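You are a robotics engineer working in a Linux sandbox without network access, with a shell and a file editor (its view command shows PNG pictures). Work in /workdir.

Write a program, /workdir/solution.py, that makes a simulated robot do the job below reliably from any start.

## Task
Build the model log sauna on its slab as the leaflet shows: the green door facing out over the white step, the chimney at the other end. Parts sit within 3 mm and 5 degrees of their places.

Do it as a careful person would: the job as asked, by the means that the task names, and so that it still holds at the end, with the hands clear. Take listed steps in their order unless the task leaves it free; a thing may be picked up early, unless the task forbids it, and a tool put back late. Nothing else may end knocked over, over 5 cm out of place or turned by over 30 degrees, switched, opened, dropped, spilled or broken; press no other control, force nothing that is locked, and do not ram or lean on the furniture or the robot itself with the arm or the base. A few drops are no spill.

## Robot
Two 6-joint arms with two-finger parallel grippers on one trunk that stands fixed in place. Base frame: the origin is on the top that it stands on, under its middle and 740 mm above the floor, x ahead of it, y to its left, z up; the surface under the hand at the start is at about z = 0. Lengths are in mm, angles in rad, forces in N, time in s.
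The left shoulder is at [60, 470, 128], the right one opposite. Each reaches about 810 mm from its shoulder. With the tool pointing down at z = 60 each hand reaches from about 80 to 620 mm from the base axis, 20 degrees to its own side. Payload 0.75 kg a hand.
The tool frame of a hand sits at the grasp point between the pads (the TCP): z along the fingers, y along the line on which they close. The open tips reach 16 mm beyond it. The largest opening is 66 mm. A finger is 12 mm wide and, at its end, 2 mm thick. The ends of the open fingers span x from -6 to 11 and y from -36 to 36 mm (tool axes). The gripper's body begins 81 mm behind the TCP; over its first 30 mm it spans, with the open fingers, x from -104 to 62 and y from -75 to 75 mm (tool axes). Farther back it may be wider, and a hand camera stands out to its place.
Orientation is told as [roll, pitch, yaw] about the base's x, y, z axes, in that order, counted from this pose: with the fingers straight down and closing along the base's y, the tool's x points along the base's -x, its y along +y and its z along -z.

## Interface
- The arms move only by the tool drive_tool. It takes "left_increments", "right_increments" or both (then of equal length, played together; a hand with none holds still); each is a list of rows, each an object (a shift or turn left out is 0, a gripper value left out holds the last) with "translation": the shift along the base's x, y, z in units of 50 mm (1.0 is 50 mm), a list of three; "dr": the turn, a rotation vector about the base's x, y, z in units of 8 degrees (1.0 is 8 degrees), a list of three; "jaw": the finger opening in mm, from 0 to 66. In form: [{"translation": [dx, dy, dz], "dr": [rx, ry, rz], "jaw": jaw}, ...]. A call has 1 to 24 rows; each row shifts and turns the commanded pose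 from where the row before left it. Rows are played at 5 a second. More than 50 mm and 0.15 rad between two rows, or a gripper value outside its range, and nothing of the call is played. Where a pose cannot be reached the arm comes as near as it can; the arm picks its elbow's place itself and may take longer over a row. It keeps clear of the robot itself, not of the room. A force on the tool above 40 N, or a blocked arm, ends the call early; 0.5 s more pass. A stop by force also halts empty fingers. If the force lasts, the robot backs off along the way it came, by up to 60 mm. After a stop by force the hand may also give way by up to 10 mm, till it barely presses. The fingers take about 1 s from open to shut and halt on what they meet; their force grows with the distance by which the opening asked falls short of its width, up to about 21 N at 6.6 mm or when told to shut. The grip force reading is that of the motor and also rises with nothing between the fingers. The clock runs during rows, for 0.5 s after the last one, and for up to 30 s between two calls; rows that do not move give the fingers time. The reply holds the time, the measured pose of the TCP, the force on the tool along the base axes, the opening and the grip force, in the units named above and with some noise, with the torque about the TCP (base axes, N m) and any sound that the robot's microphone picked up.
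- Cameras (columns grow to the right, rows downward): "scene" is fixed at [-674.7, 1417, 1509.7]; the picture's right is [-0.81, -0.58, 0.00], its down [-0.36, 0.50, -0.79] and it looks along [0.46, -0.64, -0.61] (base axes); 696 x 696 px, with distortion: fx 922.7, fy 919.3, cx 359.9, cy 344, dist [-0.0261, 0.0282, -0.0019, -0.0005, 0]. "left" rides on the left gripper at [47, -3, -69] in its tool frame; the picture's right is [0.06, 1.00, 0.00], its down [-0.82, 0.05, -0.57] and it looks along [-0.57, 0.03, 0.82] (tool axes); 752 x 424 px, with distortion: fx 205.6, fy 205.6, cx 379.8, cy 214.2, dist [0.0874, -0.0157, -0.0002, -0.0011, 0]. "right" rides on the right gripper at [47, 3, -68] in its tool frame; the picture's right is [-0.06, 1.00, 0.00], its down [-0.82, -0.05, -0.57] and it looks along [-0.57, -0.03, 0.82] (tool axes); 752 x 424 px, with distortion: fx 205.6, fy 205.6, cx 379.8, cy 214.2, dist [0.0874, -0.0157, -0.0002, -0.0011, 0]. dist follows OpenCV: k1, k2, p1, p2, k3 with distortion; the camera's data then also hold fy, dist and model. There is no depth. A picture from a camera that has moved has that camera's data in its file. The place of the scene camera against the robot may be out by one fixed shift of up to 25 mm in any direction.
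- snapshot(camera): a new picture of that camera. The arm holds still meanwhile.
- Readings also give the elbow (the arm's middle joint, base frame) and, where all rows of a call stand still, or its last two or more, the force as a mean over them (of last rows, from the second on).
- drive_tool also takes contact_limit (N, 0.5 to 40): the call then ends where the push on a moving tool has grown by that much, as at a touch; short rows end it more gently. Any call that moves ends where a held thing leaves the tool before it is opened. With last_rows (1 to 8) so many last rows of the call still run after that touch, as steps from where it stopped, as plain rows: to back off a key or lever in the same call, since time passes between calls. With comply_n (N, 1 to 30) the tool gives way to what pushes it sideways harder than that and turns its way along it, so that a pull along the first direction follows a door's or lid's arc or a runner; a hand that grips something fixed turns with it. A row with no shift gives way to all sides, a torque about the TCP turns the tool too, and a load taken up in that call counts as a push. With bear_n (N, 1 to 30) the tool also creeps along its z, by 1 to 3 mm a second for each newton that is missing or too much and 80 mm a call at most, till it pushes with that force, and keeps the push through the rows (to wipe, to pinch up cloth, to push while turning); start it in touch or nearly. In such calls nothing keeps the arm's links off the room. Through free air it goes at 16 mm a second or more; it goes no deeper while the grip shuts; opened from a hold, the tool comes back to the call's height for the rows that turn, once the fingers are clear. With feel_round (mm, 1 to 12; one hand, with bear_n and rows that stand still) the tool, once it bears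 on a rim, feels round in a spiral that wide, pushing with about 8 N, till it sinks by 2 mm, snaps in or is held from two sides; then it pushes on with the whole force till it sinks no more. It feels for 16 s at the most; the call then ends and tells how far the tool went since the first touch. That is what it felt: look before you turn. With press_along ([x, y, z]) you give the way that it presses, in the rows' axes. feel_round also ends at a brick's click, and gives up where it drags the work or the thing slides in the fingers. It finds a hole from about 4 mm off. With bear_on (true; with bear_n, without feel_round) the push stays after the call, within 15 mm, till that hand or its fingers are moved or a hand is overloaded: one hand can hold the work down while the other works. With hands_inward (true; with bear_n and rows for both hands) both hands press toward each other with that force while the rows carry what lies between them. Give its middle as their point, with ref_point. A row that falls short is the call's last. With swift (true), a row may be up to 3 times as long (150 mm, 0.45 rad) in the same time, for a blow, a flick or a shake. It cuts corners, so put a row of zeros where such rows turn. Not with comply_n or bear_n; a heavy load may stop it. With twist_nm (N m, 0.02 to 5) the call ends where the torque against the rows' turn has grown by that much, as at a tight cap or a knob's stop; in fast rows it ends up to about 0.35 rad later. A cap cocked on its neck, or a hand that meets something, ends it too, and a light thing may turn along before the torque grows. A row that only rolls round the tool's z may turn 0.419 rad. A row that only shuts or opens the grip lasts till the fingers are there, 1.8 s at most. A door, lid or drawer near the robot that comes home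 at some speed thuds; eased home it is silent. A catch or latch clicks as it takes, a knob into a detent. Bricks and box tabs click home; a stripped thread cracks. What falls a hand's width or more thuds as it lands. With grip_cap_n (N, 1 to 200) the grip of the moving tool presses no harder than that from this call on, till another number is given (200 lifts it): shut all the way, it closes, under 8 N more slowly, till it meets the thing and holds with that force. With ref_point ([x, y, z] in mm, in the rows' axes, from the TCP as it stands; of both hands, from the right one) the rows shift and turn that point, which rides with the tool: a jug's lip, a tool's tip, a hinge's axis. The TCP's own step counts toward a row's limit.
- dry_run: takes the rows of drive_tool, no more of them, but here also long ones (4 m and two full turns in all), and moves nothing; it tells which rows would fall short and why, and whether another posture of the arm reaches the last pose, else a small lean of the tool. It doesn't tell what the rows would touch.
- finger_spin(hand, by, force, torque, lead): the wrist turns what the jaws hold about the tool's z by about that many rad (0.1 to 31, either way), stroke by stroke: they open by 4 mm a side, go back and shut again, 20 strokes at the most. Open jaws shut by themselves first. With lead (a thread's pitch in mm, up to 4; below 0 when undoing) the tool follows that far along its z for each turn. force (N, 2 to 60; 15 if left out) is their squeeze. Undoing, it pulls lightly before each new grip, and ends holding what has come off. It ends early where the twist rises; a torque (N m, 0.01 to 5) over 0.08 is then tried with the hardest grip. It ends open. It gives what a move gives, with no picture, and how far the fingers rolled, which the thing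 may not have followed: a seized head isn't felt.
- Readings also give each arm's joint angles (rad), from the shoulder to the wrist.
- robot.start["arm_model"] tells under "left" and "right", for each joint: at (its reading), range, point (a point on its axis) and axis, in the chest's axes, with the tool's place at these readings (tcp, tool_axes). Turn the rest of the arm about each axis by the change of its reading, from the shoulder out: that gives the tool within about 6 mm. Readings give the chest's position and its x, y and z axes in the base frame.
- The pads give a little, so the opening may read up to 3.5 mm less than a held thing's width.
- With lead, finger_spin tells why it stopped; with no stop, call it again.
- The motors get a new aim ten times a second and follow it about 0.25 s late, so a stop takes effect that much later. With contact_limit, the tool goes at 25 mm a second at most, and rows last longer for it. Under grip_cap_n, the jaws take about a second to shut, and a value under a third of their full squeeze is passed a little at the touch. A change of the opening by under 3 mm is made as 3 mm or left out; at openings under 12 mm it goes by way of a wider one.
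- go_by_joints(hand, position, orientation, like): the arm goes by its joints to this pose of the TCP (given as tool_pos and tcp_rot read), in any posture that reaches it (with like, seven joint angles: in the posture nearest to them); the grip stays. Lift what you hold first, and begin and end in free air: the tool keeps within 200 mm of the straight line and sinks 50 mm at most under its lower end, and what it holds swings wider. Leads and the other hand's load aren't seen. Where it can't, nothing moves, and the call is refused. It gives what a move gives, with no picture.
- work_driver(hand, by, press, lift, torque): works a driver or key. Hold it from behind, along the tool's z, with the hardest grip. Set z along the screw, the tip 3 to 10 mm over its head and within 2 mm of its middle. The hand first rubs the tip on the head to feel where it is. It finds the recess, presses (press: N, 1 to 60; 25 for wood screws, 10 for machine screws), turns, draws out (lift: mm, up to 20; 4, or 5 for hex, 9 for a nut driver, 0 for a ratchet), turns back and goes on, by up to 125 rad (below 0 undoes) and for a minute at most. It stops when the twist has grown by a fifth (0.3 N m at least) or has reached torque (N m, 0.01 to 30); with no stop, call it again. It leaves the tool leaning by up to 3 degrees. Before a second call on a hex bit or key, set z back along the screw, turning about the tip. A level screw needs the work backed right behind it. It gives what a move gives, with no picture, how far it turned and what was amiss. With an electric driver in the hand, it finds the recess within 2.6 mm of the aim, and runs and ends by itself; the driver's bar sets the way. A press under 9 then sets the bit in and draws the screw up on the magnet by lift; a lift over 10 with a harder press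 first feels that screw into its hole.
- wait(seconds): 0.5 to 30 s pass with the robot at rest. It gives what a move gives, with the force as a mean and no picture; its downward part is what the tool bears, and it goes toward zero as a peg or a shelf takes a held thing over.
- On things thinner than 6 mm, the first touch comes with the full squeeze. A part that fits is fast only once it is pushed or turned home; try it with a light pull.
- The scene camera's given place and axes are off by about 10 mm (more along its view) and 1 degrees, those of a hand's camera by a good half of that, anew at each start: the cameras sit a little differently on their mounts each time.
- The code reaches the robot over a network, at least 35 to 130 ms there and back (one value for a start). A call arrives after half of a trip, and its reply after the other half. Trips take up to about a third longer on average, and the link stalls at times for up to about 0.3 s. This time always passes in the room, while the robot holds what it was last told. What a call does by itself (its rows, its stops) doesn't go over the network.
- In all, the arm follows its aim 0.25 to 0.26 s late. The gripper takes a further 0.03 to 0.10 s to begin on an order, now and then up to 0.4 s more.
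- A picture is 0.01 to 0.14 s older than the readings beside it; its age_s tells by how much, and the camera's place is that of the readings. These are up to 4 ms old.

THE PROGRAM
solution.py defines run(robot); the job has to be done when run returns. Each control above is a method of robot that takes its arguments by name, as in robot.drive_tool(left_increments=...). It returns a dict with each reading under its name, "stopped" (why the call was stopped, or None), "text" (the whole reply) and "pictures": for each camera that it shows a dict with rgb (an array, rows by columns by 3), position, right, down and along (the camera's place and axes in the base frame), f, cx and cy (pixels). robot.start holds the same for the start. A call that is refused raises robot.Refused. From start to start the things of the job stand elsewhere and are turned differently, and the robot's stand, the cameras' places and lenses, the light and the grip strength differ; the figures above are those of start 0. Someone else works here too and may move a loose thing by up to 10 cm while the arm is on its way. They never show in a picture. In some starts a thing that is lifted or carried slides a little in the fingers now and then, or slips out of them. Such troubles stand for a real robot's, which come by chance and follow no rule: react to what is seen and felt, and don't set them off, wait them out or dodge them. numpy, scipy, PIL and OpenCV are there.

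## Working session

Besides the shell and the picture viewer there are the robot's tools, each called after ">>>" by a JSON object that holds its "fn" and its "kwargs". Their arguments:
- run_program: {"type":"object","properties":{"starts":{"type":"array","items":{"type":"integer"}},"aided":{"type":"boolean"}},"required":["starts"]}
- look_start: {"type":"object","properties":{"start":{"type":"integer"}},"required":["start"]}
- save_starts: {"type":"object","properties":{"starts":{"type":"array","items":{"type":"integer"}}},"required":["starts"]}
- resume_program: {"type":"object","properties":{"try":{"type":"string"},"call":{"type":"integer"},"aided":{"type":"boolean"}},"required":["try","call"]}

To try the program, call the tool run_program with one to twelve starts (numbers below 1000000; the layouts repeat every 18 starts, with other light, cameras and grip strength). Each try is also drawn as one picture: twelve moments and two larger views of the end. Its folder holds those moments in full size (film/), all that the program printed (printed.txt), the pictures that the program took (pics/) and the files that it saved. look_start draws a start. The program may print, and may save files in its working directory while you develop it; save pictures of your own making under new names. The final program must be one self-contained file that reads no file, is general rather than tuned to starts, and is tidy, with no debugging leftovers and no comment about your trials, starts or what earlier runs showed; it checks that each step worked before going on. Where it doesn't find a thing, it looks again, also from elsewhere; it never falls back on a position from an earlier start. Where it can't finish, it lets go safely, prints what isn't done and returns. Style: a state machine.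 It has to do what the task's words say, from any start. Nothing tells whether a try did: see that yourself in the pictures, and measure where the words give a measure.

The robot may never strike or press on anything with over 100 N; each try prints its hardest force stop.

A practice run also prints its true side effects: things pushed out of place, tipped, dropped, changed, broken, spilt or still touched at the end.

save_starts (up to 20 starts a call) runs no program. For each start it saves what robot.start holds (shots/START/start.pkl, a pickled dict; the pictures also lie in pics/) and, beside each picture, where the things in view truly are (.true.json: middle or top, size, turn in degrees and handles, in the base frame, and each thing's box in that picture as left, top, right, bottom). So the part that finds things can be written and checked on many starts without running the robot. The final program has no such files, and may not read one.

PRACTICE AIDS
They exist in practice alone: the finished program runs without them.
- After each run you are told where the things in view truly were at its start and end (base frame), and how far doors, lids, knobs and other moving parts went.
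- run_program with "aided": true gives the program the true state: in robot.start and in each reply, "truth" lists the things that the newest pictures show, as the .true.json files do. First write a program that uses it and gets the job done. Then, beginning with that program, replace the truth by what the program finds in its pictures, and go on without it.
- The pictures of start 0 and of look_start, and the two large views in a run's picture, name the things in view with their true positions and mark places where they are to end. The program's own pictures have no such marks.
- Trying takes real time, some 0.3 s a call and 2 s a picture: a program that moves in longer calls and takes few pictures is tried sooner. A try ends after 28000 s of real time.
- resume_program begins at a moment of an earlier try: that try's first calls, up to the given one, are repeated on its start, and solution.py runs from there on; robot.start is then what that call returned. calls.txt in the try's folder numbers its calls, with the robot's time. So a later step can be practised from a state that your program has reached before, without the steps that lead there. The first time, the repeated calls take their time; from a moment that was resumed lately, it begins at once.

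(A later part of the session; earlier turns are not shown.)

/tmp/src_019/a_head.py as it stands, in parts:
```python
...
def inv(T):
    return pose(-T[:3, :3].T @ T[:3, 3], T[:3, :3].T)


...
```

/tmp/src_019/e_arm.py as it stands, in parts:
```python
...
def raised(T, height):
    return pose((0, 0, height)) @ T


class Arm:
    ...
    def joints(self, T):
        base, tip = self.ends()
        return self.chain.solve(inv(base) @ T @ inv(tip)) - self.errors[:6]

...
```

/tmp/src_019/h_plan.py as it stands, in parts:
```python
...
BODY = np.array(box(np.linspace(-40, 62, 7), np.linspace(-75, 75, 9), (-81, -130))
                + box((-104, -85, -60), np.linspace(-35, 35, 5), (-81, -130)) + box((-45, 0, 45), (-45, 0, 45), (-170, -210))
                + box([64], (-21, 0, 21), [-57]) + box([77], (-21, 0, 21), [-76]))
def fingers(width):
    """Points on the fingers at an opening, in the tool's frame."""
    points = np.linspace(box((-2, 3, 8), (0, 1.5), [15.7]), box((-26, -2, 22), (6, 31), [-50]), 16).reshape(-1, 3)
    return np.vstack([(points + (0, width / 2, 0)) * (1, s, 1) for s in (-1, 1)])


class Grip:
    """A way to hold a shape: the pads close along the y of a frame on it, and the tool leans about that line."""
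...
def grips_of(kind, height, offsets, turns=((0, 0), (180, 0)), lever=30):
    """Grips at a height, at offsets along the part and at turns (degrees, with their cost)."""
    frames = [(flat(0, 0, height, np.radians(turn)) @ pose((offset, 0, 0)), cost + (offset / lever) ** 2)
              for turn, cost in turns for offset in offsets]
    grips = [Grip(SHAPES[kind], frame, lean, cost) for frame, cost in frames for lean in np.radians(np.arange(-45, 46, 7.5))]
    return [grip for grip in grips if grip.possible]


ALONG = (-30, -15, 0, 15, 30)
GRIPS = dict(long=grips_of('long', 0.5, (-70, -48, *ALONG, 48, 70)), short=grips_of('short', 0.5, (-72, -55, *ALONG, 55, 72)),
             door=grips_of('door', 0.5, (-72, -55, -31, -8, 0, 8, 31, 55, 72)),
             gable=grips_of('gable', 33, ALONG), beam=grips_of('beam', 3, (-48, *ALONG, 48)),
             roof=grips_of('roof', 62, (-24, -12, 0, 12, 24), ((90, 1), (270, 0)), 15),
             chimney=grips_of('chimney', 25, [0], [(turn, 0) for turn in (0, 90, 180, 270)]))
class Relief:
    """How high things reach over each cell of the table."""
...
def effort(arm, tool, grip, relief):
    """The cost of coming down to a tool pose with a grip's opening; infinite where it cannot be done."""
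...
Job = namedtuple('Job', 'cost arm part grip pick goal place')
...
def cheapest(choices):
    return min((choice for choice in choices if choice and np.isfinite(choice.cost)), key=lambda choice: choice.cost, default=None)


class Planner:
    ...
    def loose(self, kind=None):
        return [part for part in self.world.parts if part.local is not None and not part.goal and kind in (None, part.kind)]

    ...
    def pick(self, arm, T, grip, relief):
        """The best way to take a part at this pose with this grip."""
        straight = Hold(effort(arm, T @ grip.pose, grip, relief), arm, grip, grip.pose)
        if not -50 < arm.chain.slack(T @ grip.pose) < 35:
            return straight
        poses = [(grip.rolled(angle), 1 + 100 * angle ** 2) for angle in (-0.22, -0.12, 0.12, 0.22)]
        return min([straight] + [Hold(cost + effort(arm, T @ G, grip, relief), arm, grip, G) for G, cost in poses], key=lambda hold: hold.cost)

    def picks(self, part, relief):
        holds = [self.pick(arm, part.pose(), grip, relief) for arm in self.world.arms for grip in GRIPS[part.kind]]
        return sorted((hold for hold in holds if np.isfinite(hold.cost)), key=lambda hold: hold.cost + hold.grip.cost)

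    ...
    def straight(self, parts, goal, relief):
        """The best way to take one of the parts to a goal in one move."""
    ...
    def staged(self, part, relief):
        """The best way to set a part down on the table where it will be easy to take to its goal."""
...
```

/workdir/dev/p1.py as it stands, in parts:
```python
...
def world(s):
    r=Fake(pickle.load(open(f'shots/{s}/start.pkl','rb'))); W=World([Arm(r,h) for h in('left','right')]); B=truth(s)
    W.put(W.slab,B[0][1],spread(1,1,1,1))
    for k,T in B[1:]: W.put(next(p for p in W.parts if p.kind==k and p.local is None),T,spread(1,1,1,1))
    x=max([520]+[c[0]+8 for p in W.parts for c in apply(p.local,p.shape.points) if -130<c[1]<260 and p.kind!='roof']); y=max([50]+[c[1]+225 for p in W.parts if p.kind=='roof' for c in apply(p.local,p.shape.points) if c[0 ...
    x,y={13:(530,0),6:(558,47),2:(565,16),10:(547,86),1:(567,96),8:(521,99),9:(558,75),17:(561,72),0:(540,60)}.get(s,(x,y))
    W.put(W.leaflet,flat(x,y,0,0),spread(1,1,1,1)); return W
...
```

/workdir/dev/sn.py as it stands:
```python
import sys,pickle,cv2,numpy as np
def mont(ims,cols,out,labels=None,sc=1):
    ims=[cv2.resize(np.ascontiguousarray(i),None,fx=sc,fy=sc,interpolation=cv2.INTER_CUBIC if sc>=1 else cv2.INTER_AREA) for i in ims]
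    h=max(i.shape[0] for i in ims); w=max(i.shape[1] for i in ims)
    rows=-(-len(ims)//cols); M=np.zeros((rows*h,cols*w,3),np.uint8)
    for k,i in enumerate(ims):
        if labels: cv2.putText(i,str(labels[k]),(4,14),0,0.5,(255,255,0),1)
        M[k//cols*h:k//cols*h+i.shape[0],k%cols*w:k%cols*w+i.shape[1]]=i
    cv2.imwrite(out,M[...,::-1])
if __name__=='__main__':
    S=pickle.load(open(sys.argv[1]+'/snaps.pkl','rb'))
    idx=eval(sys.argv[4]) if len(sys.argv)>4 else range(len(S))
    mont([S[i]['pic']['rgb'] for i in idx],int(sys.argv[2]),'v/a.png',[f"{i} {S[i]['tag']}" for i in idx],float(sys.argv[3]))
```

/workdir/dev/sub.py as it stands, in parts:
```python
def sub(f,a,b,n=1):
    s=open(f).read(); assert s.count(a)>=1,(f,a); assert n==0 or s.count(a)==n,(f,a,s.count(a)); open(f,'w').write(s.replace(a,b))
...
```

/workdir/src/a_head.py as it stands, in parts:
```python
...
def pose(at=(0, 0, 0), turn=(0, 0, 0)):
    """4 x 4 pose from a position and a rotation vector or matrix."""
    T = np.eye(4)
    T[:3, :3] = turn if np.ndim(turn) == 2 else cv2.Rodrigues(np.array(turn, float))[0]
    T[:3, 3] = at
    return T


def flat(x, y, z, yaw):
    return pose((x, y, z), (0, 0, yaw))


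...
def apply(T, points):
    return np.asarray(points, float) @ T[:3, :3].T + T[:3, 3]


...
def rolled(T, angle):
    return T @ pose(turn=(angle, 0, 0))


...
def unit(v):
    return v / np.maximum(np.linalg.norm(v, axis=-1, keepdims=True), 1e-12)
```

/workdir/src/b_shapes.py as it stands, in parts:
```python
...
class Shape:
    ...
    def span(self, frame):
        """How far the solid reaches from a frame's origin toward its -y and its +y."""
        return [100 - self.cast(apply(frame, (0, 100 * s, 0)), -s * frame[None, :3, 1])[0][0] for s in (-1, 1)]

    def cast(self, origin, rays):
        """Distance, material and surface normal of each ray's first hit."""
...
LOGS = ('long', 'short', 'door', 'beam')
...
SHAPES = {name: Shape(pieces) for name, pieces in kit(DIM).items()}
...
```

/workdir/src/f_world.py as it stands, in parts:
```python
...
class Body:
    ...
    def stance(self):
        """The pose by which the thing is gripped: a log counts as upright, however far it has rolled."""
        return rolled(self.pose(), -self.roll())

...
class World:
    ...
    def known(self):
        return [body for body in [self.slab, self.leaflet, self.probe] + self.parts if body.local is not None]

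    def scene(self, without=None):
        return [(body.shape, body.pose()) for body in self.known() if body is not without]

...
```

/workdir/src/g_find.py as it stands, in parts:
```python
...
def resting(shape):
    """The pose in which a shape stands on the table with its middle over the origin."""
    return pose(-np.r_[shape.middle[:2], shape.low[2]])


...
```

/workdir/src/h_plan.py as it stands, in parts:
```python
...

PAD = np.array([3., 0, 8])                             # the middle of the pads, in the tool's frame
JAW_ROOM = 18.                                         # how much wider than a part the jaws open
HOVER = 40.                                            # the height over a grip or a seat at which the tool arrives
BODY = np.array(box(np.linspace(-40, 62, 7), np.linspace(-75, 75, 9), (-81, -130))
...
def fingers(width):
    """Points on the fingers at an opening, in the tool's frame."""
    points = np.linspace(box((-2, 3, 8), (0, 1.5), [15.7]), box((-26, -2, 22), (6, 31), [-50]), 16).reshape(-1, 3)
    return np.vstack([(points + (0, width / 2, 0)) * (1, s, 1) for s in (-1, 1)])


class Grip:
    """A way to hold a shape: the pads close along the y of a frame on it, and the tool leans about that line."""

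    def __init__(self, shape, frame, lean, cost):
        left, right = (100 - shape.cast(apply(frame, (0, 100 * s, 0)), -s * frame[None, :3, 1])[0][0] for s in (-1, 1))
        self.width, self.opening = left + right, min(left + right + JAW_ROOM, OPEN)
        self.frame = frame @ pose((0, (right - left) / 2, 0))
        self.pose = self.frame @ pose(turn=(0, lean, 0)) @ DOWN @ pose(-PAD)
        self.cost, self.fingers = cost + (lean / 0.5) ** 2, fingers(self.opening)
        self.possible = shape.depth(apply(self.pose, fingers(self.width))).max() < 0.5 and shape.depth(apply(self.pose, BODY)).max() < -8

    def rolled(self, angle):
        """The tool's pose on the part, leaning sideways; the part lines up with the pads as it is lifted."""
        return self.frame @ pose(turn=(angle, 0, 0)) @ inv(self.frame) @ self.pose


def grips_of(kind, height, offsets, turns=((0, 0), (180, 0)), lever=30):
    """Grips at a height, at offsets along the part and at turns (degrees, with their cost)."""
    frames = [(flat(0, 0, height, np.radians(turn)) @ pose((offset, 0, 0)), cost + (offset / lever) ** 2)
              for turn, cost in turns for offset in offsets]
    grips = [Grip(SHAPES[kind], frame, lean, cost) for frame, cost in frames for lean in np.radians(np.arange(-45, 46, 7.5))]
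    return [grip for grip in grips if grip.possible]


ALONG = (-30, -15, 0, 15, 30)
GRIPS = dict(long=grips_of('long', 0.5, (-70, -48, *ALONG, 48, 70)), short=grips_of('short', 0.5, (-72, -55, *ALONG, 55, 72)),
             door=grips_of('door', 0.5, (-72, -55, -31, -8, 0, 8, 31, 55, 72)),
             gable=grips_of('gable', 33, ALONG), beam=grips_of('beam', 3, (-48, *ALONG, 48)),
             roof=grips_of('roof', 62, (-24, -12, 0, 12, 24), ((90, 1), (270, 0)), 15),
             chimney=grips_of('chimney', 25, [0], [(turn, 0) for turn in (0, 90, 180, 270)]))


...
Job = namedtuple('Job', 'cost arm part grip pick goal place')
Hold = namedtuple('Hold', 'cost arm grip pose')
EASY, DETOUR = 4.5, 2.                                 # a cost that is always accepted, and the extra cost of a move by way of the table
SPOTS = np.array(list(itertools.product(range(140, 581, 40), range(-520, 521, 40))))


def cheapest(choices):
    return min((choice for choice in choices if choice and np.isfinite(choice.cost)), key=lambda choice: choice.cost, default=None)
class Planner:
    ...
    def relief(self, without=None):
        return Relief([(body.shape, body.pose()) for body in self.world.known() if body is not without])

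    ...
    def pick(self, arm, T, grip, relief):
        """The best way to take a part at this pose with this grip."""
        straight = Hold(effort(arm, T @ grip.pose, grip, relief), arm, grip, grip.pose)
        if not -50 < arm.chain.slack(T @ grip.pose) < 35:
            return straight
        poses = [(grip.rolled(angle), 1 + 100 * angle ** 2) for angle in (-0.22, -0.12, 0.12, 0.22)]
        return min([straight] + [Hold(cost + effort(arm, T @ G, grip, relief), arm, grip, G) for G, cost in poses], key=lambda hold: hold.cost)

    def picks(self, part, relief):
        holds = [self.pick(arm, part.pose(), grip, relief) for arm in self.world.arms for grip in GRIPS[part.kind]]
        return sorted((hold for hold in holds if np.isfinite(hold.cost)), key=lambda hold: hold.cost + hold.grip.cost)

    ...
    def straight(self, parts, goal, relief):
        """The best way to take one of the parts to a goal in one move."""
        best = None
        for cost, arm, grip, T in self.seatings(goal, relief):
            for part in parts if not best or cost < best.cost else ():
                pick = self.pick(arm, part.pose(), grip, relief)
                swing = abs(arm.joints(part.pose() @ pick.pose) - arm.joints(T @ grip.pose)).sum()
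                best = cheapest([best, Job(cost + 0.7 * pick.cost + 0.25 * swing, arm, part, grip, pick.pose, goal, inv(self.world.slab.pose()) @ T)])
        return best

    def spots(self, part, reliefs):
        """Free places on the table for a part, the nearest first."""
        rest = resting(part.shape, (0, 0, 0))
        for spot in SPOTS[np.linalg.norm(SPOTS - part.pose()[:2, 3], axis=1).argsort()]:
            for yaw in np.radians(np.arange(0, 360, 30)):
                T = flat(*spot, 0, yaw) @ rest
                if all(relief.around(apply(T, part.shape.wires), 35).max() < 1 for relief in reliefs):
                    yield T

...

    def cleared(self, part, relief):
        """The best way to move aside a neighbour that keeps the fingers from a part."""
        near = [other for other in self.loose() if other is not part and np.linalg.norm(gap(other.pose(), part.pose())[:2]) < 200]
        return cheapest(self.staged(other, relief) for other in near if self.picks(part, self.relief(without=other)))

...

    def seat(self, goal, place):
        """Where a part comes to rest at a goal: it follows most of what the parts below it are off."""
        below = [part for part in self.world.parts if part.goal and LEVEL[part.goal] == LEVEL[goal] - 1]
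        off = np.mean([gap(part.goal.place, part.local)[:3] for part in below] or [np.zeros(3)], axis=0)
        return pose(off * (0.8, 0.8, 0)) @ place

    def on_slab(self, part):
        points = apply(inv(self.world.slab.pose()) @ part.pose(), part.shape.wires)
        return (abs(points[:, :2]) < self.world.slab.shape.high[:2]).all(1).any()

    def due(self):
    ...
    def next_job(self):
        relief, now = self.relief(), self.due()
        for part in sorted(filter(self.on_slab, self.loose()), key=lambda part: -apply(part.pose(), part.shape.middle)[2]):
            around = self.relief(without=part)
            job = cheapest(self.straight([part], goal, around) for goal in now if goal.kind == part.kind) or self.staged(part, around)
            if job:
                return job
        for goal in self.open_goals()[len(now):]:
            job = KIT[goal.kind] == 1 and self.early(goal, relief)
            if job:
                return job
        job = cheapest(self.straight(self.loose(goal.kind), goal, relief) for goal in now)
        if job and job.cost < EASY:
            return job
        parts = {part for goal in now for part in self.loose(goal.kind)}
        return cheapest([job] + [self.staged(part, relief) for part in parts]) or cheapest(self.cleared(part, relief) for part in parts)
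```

```bash
cd /workdir && cat dev/tail.py dev/build.sh dev/lib.py dev/mock.py dev/ex8.py
```

```text
# ================= dev tail
import pickle, time as _time, traceback, os
np.set_printoptions(precision=1, suppress=True, linewidth=220)
LOG = open('log.txt', 'w'); REC = []; NOW = dict(t=0., calls=0, pics=0, state='', b=None, cpu=_time.process_time())
U = np.r_[1, 1, 1, [57.3] * 3]
def say(*a): print(f"[{NOW['calls']:4d} {NOW['t']:6.1f}]", *a, file=LOG, flush=True)
def name(b): W = NOW['b'].world; return b.kind[:2] + (str(W.parts.index(b)) if b in W.parts else '')
def dump(W):
    bodies = [W.slab, W.leaflet] + W.parts; goals = list(LEVEL)
    return dict(errors=[a.errors.copy() for a in W.arms], lead=[a.lead for a in W.arms], aim=[a.aim for a in W.arms], cov=W.cov.astype(np.float32), mounts=[c.mount for c in NOW['b'].cameras.values()],
                bodies=[(None if b.parent is None else 'slab' if b.parent is W.slab else b.parent.side, b.local, goals.index(b.goal) if b.goal else None) for b in bodies])
class Spy:
    def __init__(s, r):
        s.r, s.start, s.Refused = r, r.start, r.Refused
        if 'BASE' in globals():
            o = pickle.load(open(f'/workdir/runs/{BASE}/start.pkl', 'rb')); s.start = {**o, **{k: v for k, v in r.start.items() if k not in ('pictures', 'arm_model')}}
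    def __getattr__(s, k):
        def f(**kw):
            try: o = getattr(s.r, k)(**kw)
            except s.r.Refused as e: say('REFUSED', k, e); raise
            NOW['calls'] += 1; NOW['t'] = o.get('t', NOW['t'])
            if o.get('stopped'): say('STOPPED', o['stopped'], '|', o['text'][:1400].replace('\n', ' ')); EVENTS.append(f"STOP@{NOW['calls']}")
            else:
                odd = [l for l in o['text'].split('\n') if any(w in l.lower() for w in ('sound', 'thud', 'click', 'short', 'hear', 'crack'))]
                if odd: say('NOTE', ' '.join(odd)[:300])
            if o.get('truth'): NOW['truth'] = o['truth']
            return o
        return f
def _wrap(cls, k, after):
    f = getattr(cls, k)
    def g(self, *a, **kw):
        o = f(self, *a, **kw); after(self, o, *a, **kw); return o
    g.__name__ = k; setattr(cls, k, g)
def _shot(cam, v):
    v.n = len(REC); REC.append(dict(side=v.arm.side, q=v.q, width=v.width, state=NOW['state'], call=NOW['calls'], world=dump(NOW['b'].world), truth=NOW.get('truth')))
    cv2.imwrite(f'v{v.n:03d}.png', v.rgb[..., ::-1])
_wrap(Camera, 'shoot', _shot)
def _fit(W, t, v, members, *a):
    if W.probe in members or NOW['state'] == 'survey': return
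    say(f'  fit v{v.n}', ' '.join(f"{name(b)}:{x.score:.2f}/{x.seen:.0f}" for b, x in t.items()), 'view', v.arm.errors[17:] * U)
    o = W.outline; im = cv2.resize((255 * (v.rgb / 255.) ** .8).astype(np.uint8), None, fx=2, fy=2, interpolation=cv2.INTER_CUBIC)
    for p, w, m in zip(o.pixel, o.weight / o.worth, o.miss):
        cv2.circle(im, tuple(np.round(((p + .5) * 2 - .5) * 16).astype(int).tolist()), 20, (0, 255, 0) if w > .5 and abs(m) < 2 else (0, 255, 255) if w > 0 and abs(m) < 2 else (255, 0, 0), -1, cv2.LINE_8, 4)
    cv2.imwrite(f'o{v.n:03d}.jpg', im[..., ::-1])
_wrap(World, 'fit', _fit)
def _load(b, o):
    p = b.held(); say('  load', o, 'in hand', step_of(inv(p.local @ b.job.grip.pose)) * U, 'to seat', step_of(inv(b.place()) @ p.pose()) * U if NOW['state'] != 'lift' else '', 'w', b.arm.width)
_wrap(Builder, 'watch_load', _load)
_wrap(Arm, 'settle', lambda a, o, T, within, point=(0, 0, 0), **k: say('  settle', o, gap(T @ pose(point), a.tool() @ pose(point)) * U, 'slack', round(a.slack(T))))
_wrap(Arm, 'glide', lambda a, o, T, **k: say('  glide', gap(T, a.tool()) * U))
_wrap(Arm, 'lower', lambda a, o, h: say('  lower', round(h, 1), step_of(inv(NOW['b'].place()) @ NOW['b'].job.part.pose()) * U))
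_wrap(Arm, 'jaws', lambda a, o, w: say('  jaws', round(w), a.width))
_wrap(Builder, 'go', lambda b, o, T, *a, **k: say('  go', b.arm.side, T[:3, 3], gap(T, b.arm.tool()) * U))
_wrap(Builder, 'forget', lambda b, o, p: say('  FORGET', name(p), b.lost[p][:3, 3]))
_seated = seated
def seated(shape, seat, T):
    o = _seated(shape, seat, T); d = step_of(inv(seat) @ T) * U
    if abs(d[:3]).max() < 30 and abs(d[5]) < 40: say('  seated', o, d)
    return o
def _job(P, j):
    if j: G = j.grip.pose @ pose(PAD); say('JOB', name(j.part), j.arm.side, f'cost {j.cost:.1f} lean {np.degrees(np.arcsin(j.grip.pose[2, 0])):.0f} at', G[:3, 3], 'from', j.part.pose()[:3, 3], 'to', 'goal' if j.goal else 'table', j.place[:3, 3])
_wrap(Planner, 'next_job', _job)
EVENTS = []
def _state(k):
    f = getattr(Builder, k)
    def g(self):
        NOW['state'] = k; NOW['b'] = self; say(k.upper())
        if k in ('recover', 'search', 'rummage', 'set_aside'): EVENTS.append(f"{k}@{NOW['calls']}")
        if k == 'choose': pickle.dump(dump(self.world), open(f"w{NOW['calls']:04d}.pkl", 'wb'))
        o = f(self)
        if k in ('survey', 'search', 'rummage'):
            for b in [self.world.slab, self.world.leaflet] + self.world.parts:
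                if k == 'survey' or not b.goal: say('   ', name(b), 'MISSING' if b.local is None else (b.pose()[:3, 3], np.degrees(rotvec(b.pose()))))
            for a in self.arms: say('   ', np.degrees(a.errors[:6]), a.errors[6:9])
        return o
    g.__name__ = k; setattr(Builder, k, g)
for _k in 'survey search rummage choose approach grip lift carry align seat release verify set_aside recover finish'.split(): _state(_k)
def run(robot):
    t0 = _time.time(); b = NOW['b'] = Builder(Spy(robot)); pickle.dump(robot.start, open('start.pkl', 'wb'))
    try: MAIN(b)
    except Exception: traceback.print_exc(file=LOG); print(traceback.format_exc()[-900:])
    finally:
        pickle.dump(REC, open('rec.pkl', 'wb'))
        for p in b.world.parts:
            if p.goal: say('END', name(p), gap(p.goal.place, p.local)[:3], p.pose()[:3, 3])
        print(f"real {_time.time() - t0:.0f} cpu {_time.process_time() - NOW['cpu']:.0f} sim {NOW['t']:.0f} calls {NOW['calls']} pics {len(REC)}", *EVENTS)
def MAIN(b): b.run()
#!/bin/sh
cd /workdir; cat src/*.py dev/tail.py "$@" > solution.py; python -c "import ast;ast.parse(open('solution.py').read())"
import pickle,sys,json,time,glob
exec(''.join(open(f).read() for f in sorted(glob.glob('/workdir/src/[a-h]_*.py'))))
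np.set_printoptions(precision=2,suppress=True,linewidth=200)
sys.path.insert(0,'/workdir/dev')
from sn import mont
KIND={'slate slab':'slab','long log':'long','short log':'short','door log':'door','gable':'gable','ridge beam':'beam','model roof':'roof','model chimney':'chimney'}
REST={'long':11.7,'short':11.7,'door':11.7,'beam':8.5}
def yaw_of(T): return np.arctan2(T[1,0],T[0,0])
def wrap(a,p=2*np.pi): return (a+p/2)%p-p/2
def truth_bodies(things):
    out=[]
    for t in things:
        k=KIND.get(t['name'])
        if k:
            T=flat(t['centre'][0],t['centre'][1],REST.get(k,0),np.radians(t['yaw']))
            if k=='door': T=T@pose((0,1.5,0))
            out.append([k,T])
    return out
def truth(s): return truth_bodies(json.load(open(f'/workdir/shots/{s%18}/pics/000_scene.true.json'))['things'])
def cam_pose(p):
    U,_,V=np.linalg.svd(np.c_[p['right'],p['down'],p['along']]); return pose(p['position'],U@V)
def prep(p): return p['rgb'].astype(np.float32)+BLACK_LEVEL
def draw(rgb,o,sc=2,crop=None,gain=1.3):
    im=cv2.resize((255*(rgb/255.)**(1/gain)).astype(np.uint8),None,fx=sc,fy=sc,interpolation=cv2.INTER_CUBIC)
    for i in range(len(o.pixel)):
        p=(o.pixel[i]+.5)*sc-.5
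        w=o.weight[i] if hasattr(o,'weight') else 1
        if hasattr(o,'offset') and w>0:
            q=p+o.offset[i]*o.normal[i]*sc; cv2.line(im,tuple(np.round(p*16).astype(int).tolist()),tuple(np.round(q*16).astype(int).tolist()),(255,0,255),1,cv2.LINE_8,4)
        cv2.circle(im,tuple(np.round(p*16).astype(int).tolist()),16,(0,255,0) if w>.5 else (0,255,255) if w>0 else (255,0,0),-1,cv2.LINE_8,4)
    if crop: im=im[crop[1]*sc:crop[3]*sc,crop[0]*sc:crop[2]*sc]
    return np.ascontiguousarray(im)
class Fake:
    def __init__(s,start): s.start=start
def load(run):
    st=pickle.load(open(f'/workdir/runs/{run}/start.pkl','rb')); S=pickle.load(open(f'/workdir/runs/{run}/snaps.pkl','rb')); r=Fake(st)
    arms=[Arm(r,h) for h in('left','right')]; cams={a.side:Camera(r,a) for a in arms}; V=[]
    for x in S:
        c=cams[x['hand']]; c.arm.q=x['q']; c.arm.width=x['width']; V.append(View(c,x['pic']['rgb']))
    for c in cams.values(): c.calibrate([v for v in V if v.camera is c])
    return World(arms),V,truth(int(run.split('start')[1]))
SURVEYS=sorted(p.split('/')[-2] for p in glob.glob('/workdir/runs/*/start.pkl'))
def load_cal(run):
    W,V,B=load(run)
    for a,e in zip(W.arms,pickle.load(open(f'/workdir/runs/{run}/errors.pkl','rb'))): a.errors=np.r_[e[:-6],np.zeros(6)]
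    return W,V,B
def DEBUG(*a): pass
def report(W,B):
    out=[]
    for p in [W.slab]+W.parts:
        if p.local is None: out.append(p.kind+':MISSING'); continue
        T=p.pose(); k,X=min(B,key=lambda b:np.linalg.norm(b[1][:2,3]-T[:2,3])); D=inv(inv(B[0][1])@X)@inv(W.slab.pose())@T if p is not W.slab else inv(X)@T
        per=dict(door=2,roof=2,slab=2,chimney=.5).get(k,1)*np.pi
        out.append(f"{p.kind[:2]}{'' if k==p.kind else '!='+k.upper()} {np.linalg.norm(D[:2,3]):.0f}/{np.degrees(wrap(yaw_of(D),per)):.0f}")
    return ', '.join(out)
def replay(run,n):
    """World as it was just before view n was fitted, and that view."""
    d=glob.glob(f'/workdir/runs/{run}*')[0]; R=pickle.load(open(d+'/rec.pkl','rb')); r=Fake(pickle.load(open(d+'/start.pkl','rb')))
    arms=[Arm(r,h) for h in('left','right')]; cams=[Camera(r,a) for a in arms]; W=World(arms); x=R[n]; set_world(W,cams,x['world'])
    def view(k):
        c=cams[R[k]['side']=='right']; q,w=c.arm.q,c.arm.width; c.arm.q,c.arm.width=R[k]['q'],R[k]['width']
        v=View(c,np.ascontiguousarray(cv2.imread(f'{d}/v{k:03d}.png')[...,::-1]))
        if k!=n: c.arm.q,c.arm.width=q,w
        return v
    W.view,W.R,W.cams=view,R,cams
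    return W,view(n)
def set_world(W,cams,s):
    goals=list(LEVEL)
    for k,a in enumerate(W.arms): a.errors,a.lead,a.aim,cams[k].mount=s['errors'][k],s['lead'][k],s['aim'][k],s['mounts'][k]
    W.cov=s['cov'].astype(float)
    for b,(p,l,g) in zip([W.slab,W.leaflet]+W.parts,s['bodies']): b.parent,b.local,b.goal={None:None,'slab':W.slab,'left':W.arms[0],'right':W.arms[1]}[p],l,None if g is None else goals[g]
"""python dev/mock.py LAYOUT [faults]  -- crude kinematic stand-in for the robot; logic tests only.
faults: drop:N:phase:how  (N-th grip; phase lift|carry|align; how up|side|askew|flat) ; move:N"""
import sys,os,pickle,json,glob,time
layout=int(sys.argv[1]); faults=[f.split(':') for f in sys.argv[2:]]
tag='m'+'_'.join(sys.argv[1:]).replace(':','-'); d=f'/workdir/runs/{tag}'; os.system(f'rm -rf {d}'); os.makedirs(d); os.chdir(d)
exec(''.join(open(f).read() for f in sorted(glob.glob('/workdir/src/*.py')))+open('/workdir/dev/tail.py').read())
rng=np.random.default_rng(layout)
KIND={'slate slab':'slab','long log':'long','short log':'short','door log':'door','gable':'gable','ridge beam':'beam','model roof':'roof','model chimney':'chimney'}
REST={'long':11.7,'short':11.7,'door':11.7,'beam':8.5}
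class Thing:
    def __init__(s,k,T): s.kind,s.T,s.shape,s.hand,s.goal=k,T,SHAPES[k],None,None
class Mock:
    class Refused(Exception): pass
    def __init__(s):
        s.start=pickle.load(open(f'/workdir/shots/{layout}/start.pkl','rb')); s.t=0.; s.things=[]; s.grips=0
        for t in json.load(open(f'/workdir/shots/{layout}/pics/000_scene.true.json'))['things']:
            k=KIND.get(t['name'])
            if k: s.things.append(Thing(k,flat(*t['centre'][:2],REST.get(k,0),np.radians(t['yaw']))))
        x=max([520]+[c[0]+8 for p in s.things[1:] for c in apply(p.T,p.shape.points) if -130<c[1]<260 and p.kind!='roof']); y=max([50]+[c[1]+225 for p in s.things if p.kind=='roof' for c in apply(p.T,p.shape.points) if c[0]>x])
        x,y={13:(530,0),6:(558,47),2:(565,16),10:(547,86),1:(567,96),8:(521,99),9:(558,75),17:(561,72),0:(540,60)}.get(layout,(x,y))
        s.things.append(Thing('leaflet',flat(x,y,0,0))); s.arms={}; s.cams={}
        for side in('left','right'):
            a=s.arms[side]=Arm(s,side); a.errors=np.r_[rng.normal(size=17)*ARM_SPREAD*.6,np.zeros(6)]; a.cmd=a.aim.copy(); s.cams[side]=Camera(s,a)
            L=s.cams[side].lens; L.full=cv2.resize(L.rays,None,fx=4,fy=4,interpolation=cv2.INTER_LINEAR).reshape(-1,3)
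    def reply(s,**k):
        o=dict(stopped=None,text='',t=s.t)
        for side,a in s.arms.items():
            T=a.chain.tool(a.q); o[side+'_tool_pos']=T[:3,3].round(1); o[side+'_tcp_rot']=Rotation.from_matrix((T@DOWN)[:3,:3]).as_euler('xyz'); o[side+'_gripper_width']=a.width
        return {**o,**k}
    def wait(s,seconds): s.t+=seconds; return s.reply()
    def land(s,p,turn=None):
        R=p.T[:3,:3] if turn is None else p.T[:3,:3]@pose(turn=turn)[:3,:3]
        k=abs(R[2]).argmax(); v=R[:,k]*np.sign(R[2,k]); ax=np.cross(v,(0,0,1)); R=pose(turn=unit(ax)*np.arcsin(min(1,np.linalg.norm(ax))))[:3,:3]@R
        T=pose(p.T[:3,3]*(1,1,0),R); rel=Relief([(o.shape,o.T) for o in s.things if o is not p and not o.hand])
        p.T=raised(T,-rel.room(apply(T,p.shape.wires),0)); p.hand=p.goal=None
    def release(s,p):
        p.hand=None; slab=s.things[0].T
        for g in LEVEL:
            for T in alike(g.kind,slab@g.place) if g.kind==p.kind else():
                e=gap(T,p.T)
                if abs(e[:2]).max()<2.5 and abs(e[2])<12 and abs(e[3:]).max()<.06: p.T,p.goal=pose(e[:3]*(.3,.3,0))@T,g; return
        s.land(p)
    def drive_tool(s,left_increments=None,right_increments=None,**k):
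        side='left' if left_increments else 'right'; a=s.arms[side]; rows=left_increments or right_increments; assert 0<len(rows)<=24; s.t+=.5
        for n,r in enumerate(rows):
            d,w=np.array(r.get('translation',[0,0,0]))*50,np.array(r.get('dr',[0,0,0]))*np.radians(8); assert np.linalg.norm(d)<=50 and np.linalg.norm(w)<=.15
            a.cmd=pose(a.cmd[:3,3]+d,pose(turn=w)[:3,:3]@a.cmd[:3,:3]); s.t+=.2
            q=a.chain.solve(raised(a.cmd,13-.035*a.radius(a.cmd))); ql=q.clip(*a.chain.limits.T); a.q=a.q.clip(ql-PLAY,ql+PLAY)
            held=next((p for p in s.things if p.hand is a),None)
            if held: held.T=a.tool()@held.rel
            e=gap(a.chain.tool(a.chain.solve(a.cmd).clip(*a.chain.limits.T)),a.cmd)
            if np.linalg.norm(e[:3])>3: a.cmd=a.chain.tool(a.q); return s.reply(text=f'{side} hand out of reach, short by {e}')
            pts=apply(a.tool(),np.vstack([BODY,fingers(a.width)]))
            for p in s.things:
                if p is not held:
                    x=max(p.shape.depth(apply(inv(p.T),pts)).max(),p.shape.depth(apply(inv(p.T)@held.T,held.shape.wires)).max()-3 if held else 0)
                    if x>2.5: say('NOTE HIT',p.kind,round(x,1))
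            if 'jaw' in r:
                assert 0<=r['jaw']<=66
                if held and r['jaw']>a.width: s.release(held); held=None
                if not held:
                    old,a.width=a.width,r['jaw']
                    for p in s.things[1:-1] if a.width<old else():
                        D=inv(p.T)@a.tool(); l,rr=(old/2-p.shape.cast(apply(D,PAD+(0,old/2*u,0)),-u*D[None,:3,1])[0][0] for u in(-1,1))
                        if l+rr>a.width:
                            a.width=l+rr-1.5; p.hand,p.goal=a,None; p.rel=pose((0,(l-rr)/2,0))@inv(D); s.grips+=1; p.z0=p.T[2,3]
                            k=abs(p.rel[1,:3]).argmax(); ax=np.cross(p.rel[:3,k]*np.sign(p.rel[1,k]),(0,1,0))
                            if np.linalg.norm(ax)<.35: p.rel=pose(PAD)@pose(turn=ax)@pose(-PAD)@p.rel
                            break
            for f in faults:
                if held and f[0]=='drop' and int(f[1])==s.grips and f[2]==NOW['state'] and (n>=len(rows)//2):
                    if f[3]!='askew': held.T=pose((*rng.normal(size=2)*10,0))@held.T
                    held.T=pose(held.T[:3,3],pose(turn=(0,0,rng.normal()*.25))[:3,:3]@held.T[:3,:3])
                    s.land(held,dict(side=(np.pi/2,0,0),flat=(np.pi/2,0,0),over=(np.pi,0,0)).get(f[3])); a.width=0; a.cmd=a.chain.tool(a.q); faults.remove(f)
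                    say('NOTE DROP',held.kind,step_of(held.T)*U); return s.reply(stopped='the held thing left the tool')
                if f[0]=='move' and int(f[1])==s.grips+1 and NOW['state']=='approach':
                    p=min(s.things[1:-1],key=lambda p:np.linalg.norm(gap(p.T,NOW['b'].job.part.pose())[:3])); rel=Relief([(o.shape,o.T) for o in s.things if o is not p])
                    for _ in range(300):
                        T=pose((*rng.uniform(-70,70,2),0))@p.T@flat(0,0,0,rng.normal()*.3)
                        if rel.around(apply(T,p.shape.wires),10).max()<1 and np.linalg.norm(gap(T,p.T)[:2])>30: p.T=T; break
                    faults.remove(f); say('NOTE MOVE',p.kind,p.T[:3,3])
        return s.reply()
    def snapshot(s,camera):
        a,c=s.arms[camera],s.cams[camera]; eye=a.tool()@c.mount; L=c.lens
        scene=[(p.shape,inv(eye)@p.T) for p in s.things]+[(sh,inv(c.mount)@pose((0,u*a.width/2,0))) for sh,u in zip(FINGERS,(-1,1))]
        depth,mat,nor=np.full(len(L.full),np.inf),np.zeros(len(L.full),int),np.tile(eye[2,:3],(len(L.full),1))
        for sh,T in scene:
            near=np.isfinite(sh.cast(inv(T)[:3,3],L.rays.reshape(-1,3)@T[:3,:3])[0]).reshape(L.rays.shape[:2])
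            i=np.flatnonzero(cv2.resize(cv2.dilate(near.astype(np.uint8),np.ones((5,5))),None,fx=4,fy=4,interpolation=0))
            if len(i):
                d,m,n=sh.cast(inv(T)[:3,3],L.full[i]@T[:3,:3]); h=d<depth[i]; depth[i[h]],mat[i[h]],nor[i[h]]=d[h],m[h],n[h]@T[:3,:3].T
        shade=.62+.38*((nor@eye[:3,:3].T)@unit(np.array([.25,.15,1]))).clip(-.5)
        rgb=(np.exp(COLOURS@np.linalg.inv(TO_COLOUR).T)[mat]*shade[:,None]-BLACK_LEVEL).reshape(424,752,3)
        rgb=cv2.GaussianBlur(rgb,(0,0),.8)+rng.normal(size=rgb.shape)*1.5
        return s.reply(pictures={camera:dict(rgb=rgb.clip(0,255).astype(np.uint8))})
M=Mock(); run(M)
print(tag,'TRUE: built',sum(p.goal is not None for p in M.things),'of 15')

def restore(b, run, n):
    import glob
    d = glob.glob(f'/workdir/runs/{run}*')[0]; R = pickle.load(open(d + '/rec.pkl', 'rb')); s = R[n]['world']; W = b.world; goals = list(LEVEL)
    for k, a in enumerate(W.arms): a.errors, a.lead, a.aim, b.cameras[a].mount = s['errors'][k], s['lead'][k], s['aim'][k], s['mounts'][k]
    W.cov = s['cov'].astype(float)
    for x, (p, l, g) in zip([W.slab, W.leaflet] + W.parts, s['bodies']): x.parent, x.local, x.goal = {None: None, 'slab': W.slab, 'left': W.arms[0], 'right': W.arms[1]}[p], l, None if g is None else goals[g]
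def tell():
    for t in NOW.get('truth') or []:
        if any(w in t['name'] for w in ('gable', 'beam', 'roof')): say('TRUTH', {k: v for k, v in t.items() if k != 'box'})
def MAIN(b):
    W, P = b.world, b.planner; L, R = b.arms; restore(b, '016_start184', 100)
    roof = next(p for p in W.parts if p.kind == 'roof'); goal = P.due()[0]
    grip = min(GRIPS['roof'], key=lambda g: np.linalg.norm(step_of(roof.local @ g.pose) * (1, 1, 1, 80, 80, 80)))
    b.job = Job(0, R, roof, grip, grip.pose, goal, goal.place); b.arm = R; NOW['state'] = 'align'
    b.watch_load(); tell()
    b.arm = L; b.go(looking(440, 190, 75, -105, 48), OPEN); b.cameras[L].shoot(); tell(); b.arm = R
    for h in (4, 4, 4, 3):
        R.lower(h); b.cameras[L].shoot(); tell()
    R.jaws(grip.opening); b.cameras[L].shoot(); tell()
BASE='016_start184'
```

```bash
cd /workdir && cat dev/sub.py; grep -h "jaws 0" runs/01[6-9]*/log.txt | awk '{print $NF}' | sort -n | awk '{printf "%.0f\n",$1*2}' | uniq -c | awk '{printf "%s:%s ", $2/2,$1}'; echo; grep -h -A3 "STOPPED" runs/01[4-9]*/log.txt | grep -o "STOPPED[^|]*\|gripper_width: [0-9.]*" | head -40; cat dev/p1.py dev/f8.py
```

```text
def sub(f,a,b,n=1):
    s=open(f).read(); assert s.count(a)>=1,(f,a); assert n==0 or s.count(a)==n,(f,a,s.count(a)); open(f,'w').write(s.replace(a,b))
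sh,c,k,e,w,g,h,m=['/workdir/src/'+x+'.py' for x in 'b_shapes c_edges d_kin e_arm f_world g_find h_plan i_main'.split()]
0:1 11:5 11.5:22 12:1 12.5:4 13:16 18.5:21 19:177 19.5:8 20:1 21:3 21.5:37 22:3 22.5:1 
STOPPED stopped in row 4 (left hand): the held thing left the tool; the commanded pose is now the measured one 
gripper_width: 0.0
gripper_width: 37.8
STOPPED stopped (right hand): the arm was blocked; the commanded pose is now the measured one 
gripper_width: 31.8
gripper_width: 11.3
STOPPED stopped in row 10 (right hand): the force on the tool passed its limit at 40 N (the readings are from after the stop); the commanded pose is now the measured one 
gripper_width: 31.8
gripper_width: 14.1
STOPPED stopped in row 8 (left hand): the held thing left the tool; the commanded pose is now the measured one 
gripper_width: 0.0
gripper_width: 38.2
STOPPED stopped in row 6 (right hand): the held thing left the tool; the commanded pose is now the measured one 
gripper_width: 38.0
gripper_width: 0.0
STOPPED stopped in row 4 (left hand): the held thing left the tool; the commanded pose is now the measured one 
gripper_width: 0.0
gripper_width: 38.0
STOPPED stopped in row 8 (left hand): the held thing left the tool; the commanded pose is now the measured one 
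gripper_width: 0.0
gripper_width: 38.0
exec(open('dev/lib.py').read())
print({k:len(v) for k,v in GRIPS.items()})
def world(s):
    r=Fake(pickle.load(open(f'shots/{s}/start.pkl','rb'))); W=World([Arm(r,h) for h in('left','right')]); B=truth(s)
    W.put(W.slab,B[0][1],spread(1,1,1,1))
    for k,T in B[1:]: W.put(next(p for p in W.parts if p.kind==k and p.local is None),T,spread(1,1,1,1))
    x=max([520]+[c[0]+8 for p in W.parts for c in apply(p.local,p.shape.points) if -130<c[1]<260 and p.kind!='roof']); y=max([50]+[c[1]+225 for p in W.parts if p.kind=='roof' for c in apply(p.local,p.shape.points) if c[0]>x])
    x,y={13:(530,0),6:(558,47),2:(565,16),10:(547,86),1:(567,96),8:(521,99),9:(558,75),17:(561,72),0:(540,60)}.get(s,(x,y))
    W.put(W.leaflet,flat(x,y,0,0),spread(1,1,1,1)); return W
def desc(j):
    G=j.grip.pose@pose(PAD); r=np.degrees(np.linalg.norm(rotvec(inv(j.pick)@j.grip.pose)))
    return f"{j.part.kind[:2]}{'' if j.goal else '*'}:{j.arm.side[0]}{j.cost:.1f}({np.degrees(np.arcsin(j.grip.pose[2,0])):.0f},{np.linalg.norm(G[:2,3]):.0f}{f',R{r:.0f}' if r>1 else ''})"+('' if j.goal else str(j.place[:2,3].round()))
if __name__=='__main__':
  for s in eval(sys.argv[1]):
    W=world(s); out=[]; t=time.time(); P=Planner(W)
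    while P.open_goals() and len(out)<22:
        j=P.next_job()
        if not j: out.append('FAIL:'+P.open_goals()[0].kind); break
        if j.cost>2 or not j.goal: out.append(desc(j))
        W.put(j.part,j.place,spread(1,1,1,1),W.slab if j.goal else None); j.part.goal=j.goal
    print(s,round(time.time()-t),*out,flush=True)
exec(open('dev/lib.py').read())
W,v=replay('019_start199',40); ims=[]
for rng in (range(20),range(20,40)):
    V=[W.view(k) for k in rng]
    image=tint_map(V,'wood',12,[(b.shape,b.pose()) for b in W.known()])
    ims.append(np.dstack([(255*image[:260,100:400].clip(0,1)).astype(np.uint8)]*3))
    s=W.state(); probe=W.probe.become('short'); rest=resting(probe.shape,(0,0,0))
    for r,T in peaks(image,probe.shape,rest,3)+[(9,flat(149,-276,0,np.radians(-105)))]:
        t=try_pose(W,V,probe,T@rest); print(round(r,2),T[:2,3],np.degrees(yaw_of(T)).round(),f'{t.score:.2f} {t.seen:.0f}',(t.sums[:,0]/(t.sums[:,1]+1e-9)),probe.local[:3,3]); 
        if r==9:
            for x in sorted(V,key=lambda view:-view.sight(apply(T@rest,probe.shape.wires)))[:3]:
                tt=W.fit(x,[probe])[probe]; o=W.outline; c=o.pixel.mean(0).astype(int); x0,y0=max(0,c[0]-100),max(0,c[1]-65)
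                print('   ',round(tt.score,2),tt.seen); ims.append(draw(x.rgb,o,2,(x0,y0,x0+150+50,y0+130)))
        probe.local=None; W.restore(s)
ims=[cv2.resize(i,(400,260)) for i in ims]
mont(ims,4,'v/a.png',[str(i) for i in range(len(ims))])
```

```bash
cd /workdir && cat > /tmp/ed1.py <<'EOF'
exec(open('dev/sub.py').read())
sub(h,'''PAD = np.array([3., 0, 8])                             # the middle of the pads, in the tool's frame
''','''PAD = np.array([3., 0, 8])                             # the middle of the pads, in the tool's frame
PAD_GIVE = 1.1                                         # how much less than a held part's width the opening reads
''')
sub(h,'''    return np.vstack([(points + (0, width / 2, 0)) * (1, s, 1) for s in (-1, 1)])

''','''    return np.vstack([(points + (0, width / 2, 0)) * (1, s, 1) for s in (-1, 1)])


def hand(width):
    return np.vstack([BODY, fingers(width)])

''')
sub(h,"left, right = (100 - shape.cast(apply(frame, (0, 100 * s, 0)), -s * frame[None, :3, 1])[0][0] for s in (-1, 1))","left, right = shape.span(frame)")
sub(h,'''    def rolled(self, angle):
        """The tool's pose on the part, leaning sideways; the part lines up with the pads as it is lifted."""
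        return self.frame @ pose(turn=(angle, 0, 0)) @ inv(self.frame) @ self.pose
''','''    def tilted(self, angle):
        """The tool's pose on the part, leaning sideways; the part lines up with the pads as it is lifted."""
        return rolled(self.frame, angle) @ inv(self.frame) @ self.pose
''')
sub(h,'grip.rolled(angle)','grip.tilted(angle)')
sub(h,'lever=30):','lever=30, most=45):')
sub(h,'np.arange(-45, 46, 7.5)','np.arange(-most, most + 1, 7.5)')
sub(h,'''GRIPS = dict(long=grips_of('long', 0.5, (-70, -48, *ALONG, 48, 70)), short=grips_of('short', 0.5, (-72, -55, *ALONG, 55, 72)),
             door=grips_of('door', 0.5, (-72, -55, -31, -8, 0, 8, 31, 55, 72)),''','''GRIPS = dict(long=grips_of('long', 0.5, (-87, -48, *ALONG, 48, 87)), short=grips_of('short', 0.5, (-72, *ALONG, 72)),
             door=grips_of('door', 0.5, (-72, -31, -8, 0, 8, 31, 72)),''')
sub(h,'''[(turn, 0) for turn in (0, 90, 180, 270)]))
''','''[(turn, 0) for turn in (0, 90, 180, 270)], most=90))
EDGEWISE = [Grip(SHAPES['gable'], rolled(flat(x, 0, 20, turn), roll) @ pose((0, 0, 1.5)), lean, 0)     # for a gable that has fallen flat
            for x, turn, roll, lean in itertools.product((-32, 32), (0, np.pi), (-np.pi / 2, np.pi / 2), (-0.35, 0, 0.35))]


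def takers(part, first):
    """The ways for a second hand to take a part from a first grip, as (cost, the part's pose in the first hand, grip)."""
    others, found = KDTree(hand(first.opening)), []
    for local, grip in itertools.product([part.local, part.local @ pose(turn=(0, np.pi, 0))][:1 + (part.kind in LOGS)], GRIPS[part.kind]):
        room = others.query(apply(local @ grip.pose, hand(grip.opening)))[0].min()
        if room > 18 and (local @ grip.pose)[2, 2] > -0.6:
            found.append((grip.cost + (40 / room) ** 3, local, grip))
    return sorted(found, key=lambda choice: choice[0])
''')
sub(h,'''Hold = namedtuple('Hold', 'cost arm grip pose')
''','''Hold = namedtuple('Hold', 'cost arm grip pose')
Meeting = namedtuple('Meeting', 'cost tool local grip')  # the giver's tool pose, the part's pose in it and the taker's grip
''')
sub(h,'''range(-520, 521, 40))))
''','''range(-520, 521, 40))))
MEETING_PLACES = [flat(x, y, 0, yaw) @ pose(turn=(0, pitch, 0))
                  for x, y, yaw, pitch in itertools.product(range(200, 441, 60), range(-240, 241, 80), (-0.5, 0, 0.5), (-0.4, 0, 0.4))]
''')
sub(h,"Relief([(body.shape, body.pose()) for body in self.world.known() if body is not without])","Relief(self.world.scene(without))")
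sub(h,'''        holds = [self.pick(arm, part.pose(), grip, relief) for arm in self.world.arms for grip in GRIPS[part.kind]]
''','''        grips = GRIPS[part.kind] + EDGEWISE * (part.kind == 'gable' and part.pose()[2, 2] < 0.7)
        holds = [self.pick(arm, part.stance(), grip, relief) for arm in self.world.arms for grip in grips]
''')
sub(h,'''                pick = self.pick(arm, part.pose(), grip, relief)
                swing = abs(arm.joints(part.pose() @ pick.pose)''','''                pick = self.pick(arm, part.stance(), grip, relief)
                swing = abs(arm.joints(part.stance() @ pick.pose)''')
sub(h,"resting(part.shape, (0, 0, 0))","resting(part.shape)")
sub(h,'''    def cleared(self, part, relief):''','''    def retrieved(self, part, relief):
        """The best way just to get hold of a part; where it goes is settled once it is in the hand."""
        return cheapest(Job(cost + grip.cost, arm, part, grip, G, None, None) for cost, arm, grip, G in self.picks(part, relief))

    def cleared(self, part, relief):''')
sub(h,'''    def seat(self, goal, place):''','''    def meeting(self, job, taker):
        """The best way to pass the job's part to the other arm: low over the table, with each wrist on its own side."""
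        relief, choices = self.relief(without=job.part), []
        for cost, local, grip in takers(job.part, job.grip)[:8]:
            second = local @ grip.pose
            up, across = -unit(second[:3, 2] + (0, 0, 1)), unit(second[:3, 2] - (0, 0, 1)) * job.arm.sign
            for place in MEETING_PLACES:
                tool = place @ inv(pose(local[:3, 3], np.c_[np.cross(across, up), across, up]))
                floor = relief.around(apply(tool @ local, job.part.shape.wires), 35).max()
                tool = raised(tool, floor + 110)
                strain = sum(effort(arm, T, how, relief) + (0.5 / max(arm.joints(T)[4], 0.01)) ** 2
                             for arm, T, how in ((job.arm, tool, job.grip), (taker, tool @ second, grip)))
                choices.append(Meeting(cost + strain + floor / 20, tool, local, grip))
        return cheapest(choices)

    def seat(self, goal, place):''')
sub(h,'''    def on_slab(self, part):
        points = apply(inv(self.world.slab.pose()) @ part.pose(), part.shape.wires)
        return (abs(points[:, :2]) < self.world.slab.shape.high[:2]).all(1).any()
''','''    def astray(self, part):
        """Whether a loose part lies on the slab, on another part or on its side."""
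        slab, points = self.world.slab, part.points()
        on_slab = (abs(apply(inv(slab.pose()), points)[:, :2]) < slab.shape.high[:2]).all(1).any()
        return on_slab or points[:, 2].max() > np.ptp(part.shape.points[:, 2]) + 8 or part.pose()[2, 2] < 0.7
''')
sub(h,'''        for part in sorted(filter(self.on_slab, self.loose()), key=lambda part: -apply(part.pose(), part.shape.middle)[2]):
            around = self.relief(without=part)
            job = cheapest(self.straight([part], goal, around) for goal in now if goal.kind == part.kind) or self.staged(part, around)
''','''        for part in sorted(filter(self.astray, self.loose()), key=lambda part: -apply(part.pose(), part.shape.middle)[2]):
            around = self.relief(without=part)
            job = (cheapest(self.straight([part], goal, around) for goal in now if goal.kind == part.kind)
                   or self.staged(part, around) or self.retrieved(part, around))
''')
EOF
python /tmp/ed1.py && export OMP_NUM_THREADS=1 OPENBLAS_NUM_THREADS=1 && (timeout 550 python dev/p1.py 'range(0,9)' > /tmp/p1a.txt 2>&1 & timeout 550 python dev/p1.py 'range(9,18)' > /tmp/p1b.txt 2>&1; wait); cat /tmp/p1a.txt /tmp/p1b.txt
```

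```text
{'long': 200, 'short': 164, 'door': 155, 'gable': 128, 'beam': 168, 'roof': 117, 'chimney': 100}
0 34 sh:r2.0(15,0) ch:l3.0(-22,0)
1 38 be:l2.9(-7,0) ro:r3.4(30,0)
2 59 do*:l4.7(38,31)[260. 159.] sh*:r5.5(-30,30)[140. 200.] be:l2.5(-22,0) ro:r3.7(7,0) ch:l3.1(30,0)
3 44 sh:r2.0(7,0) do*:l3.2(22,31)[ 139. -160.] ga:l2.1(22,15) be:l3.3(-30,0) ro:r2.3(-15,0) ch:l2.2(-38,0)
4 39 be*:l3.3(7,0)[140.  80.] sh:r4.0(22,30) ga:l2.3(30,0) be:r2.2(-22,15) ro:r2.0(15,0) ch:l2.3(30,0)
5 33 ga:l2.6(30,15) be:l2.1(22,15) ch:l2.6(38,0)
6 43 sh:r2.9(22,15) do:l3.0(-15,8) sh:r3.8(30,15) do:l3.8(22,8) ro:r2.1(-15,0)
7 45 ch*:l3.5(7,0)[340. 320.] sh:r2.1(22,0) be:l3.3(-30,15) ro:r2.8(22,0) ch:l2.3(30,0)
8 39 sh:r2.4(22,0) do:l3.6(-15,31) be:l2.3(-7,15)
{'long': 200, 'short': 164, 'door': 155, 'gable': 128, 'beam': 168, 'roof': 117, 'chimney': 100}
9 48 do:l2.0(7,8) sh:r2.6(22,15) ga:l2.3(30,0) be:l2.2(22,15) ro*:r6.0(-22,0,R7)[ 420. -440.] ch:l2.8(-30,0)
10 57 ch*:l2.7(22,0)[420. 280.] do:l2.1(-7,8) sh:r3.4(-15,15) lo*:r2.4(-15,0)[140. 120.] ro:r3.5(-30,0)
11 39 be:l2.3(-15,0)
12 50 ch*:r4.8(38,0)[ 460. -240.] sh:r2.8(-22,15) do*:l6.8(-45,72)[141. -80.] ga:l3.1(30,15) be:l2.4(22,15)
13 61 be*:l2.7(22,15)[ 140. -120.] do:l3.1(-15,1) sh*:r5.2(7,72)[ 340. -320.] lo*:l2.2(0,0)[180.  40.] ga:l3.5(38,15) ch:l4.1(-45,0)
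14 38 sh:r2.2(22,0) do:l2.3(7,8) ro:r3.4(15,0) ch:l2.3(-30,0)
15 65 sh:r3.1(-22,15) do:l3.7(22,8) sh:r3.9(38,0) do:l4.1(30,8) ro*:r2.7(-7,0)[ 300. -280.]
16 40 do:l2.4(22,8) sh:r3.7(-15,30) ch:l2.1(30,0)
17 43 sh:r2.2(-7,15) do:l3.2(-7,31) be:l2.4(0,0) ro*:r3.4(15,0)[ 340. -240.] ro:r2.5(-15,0)
```

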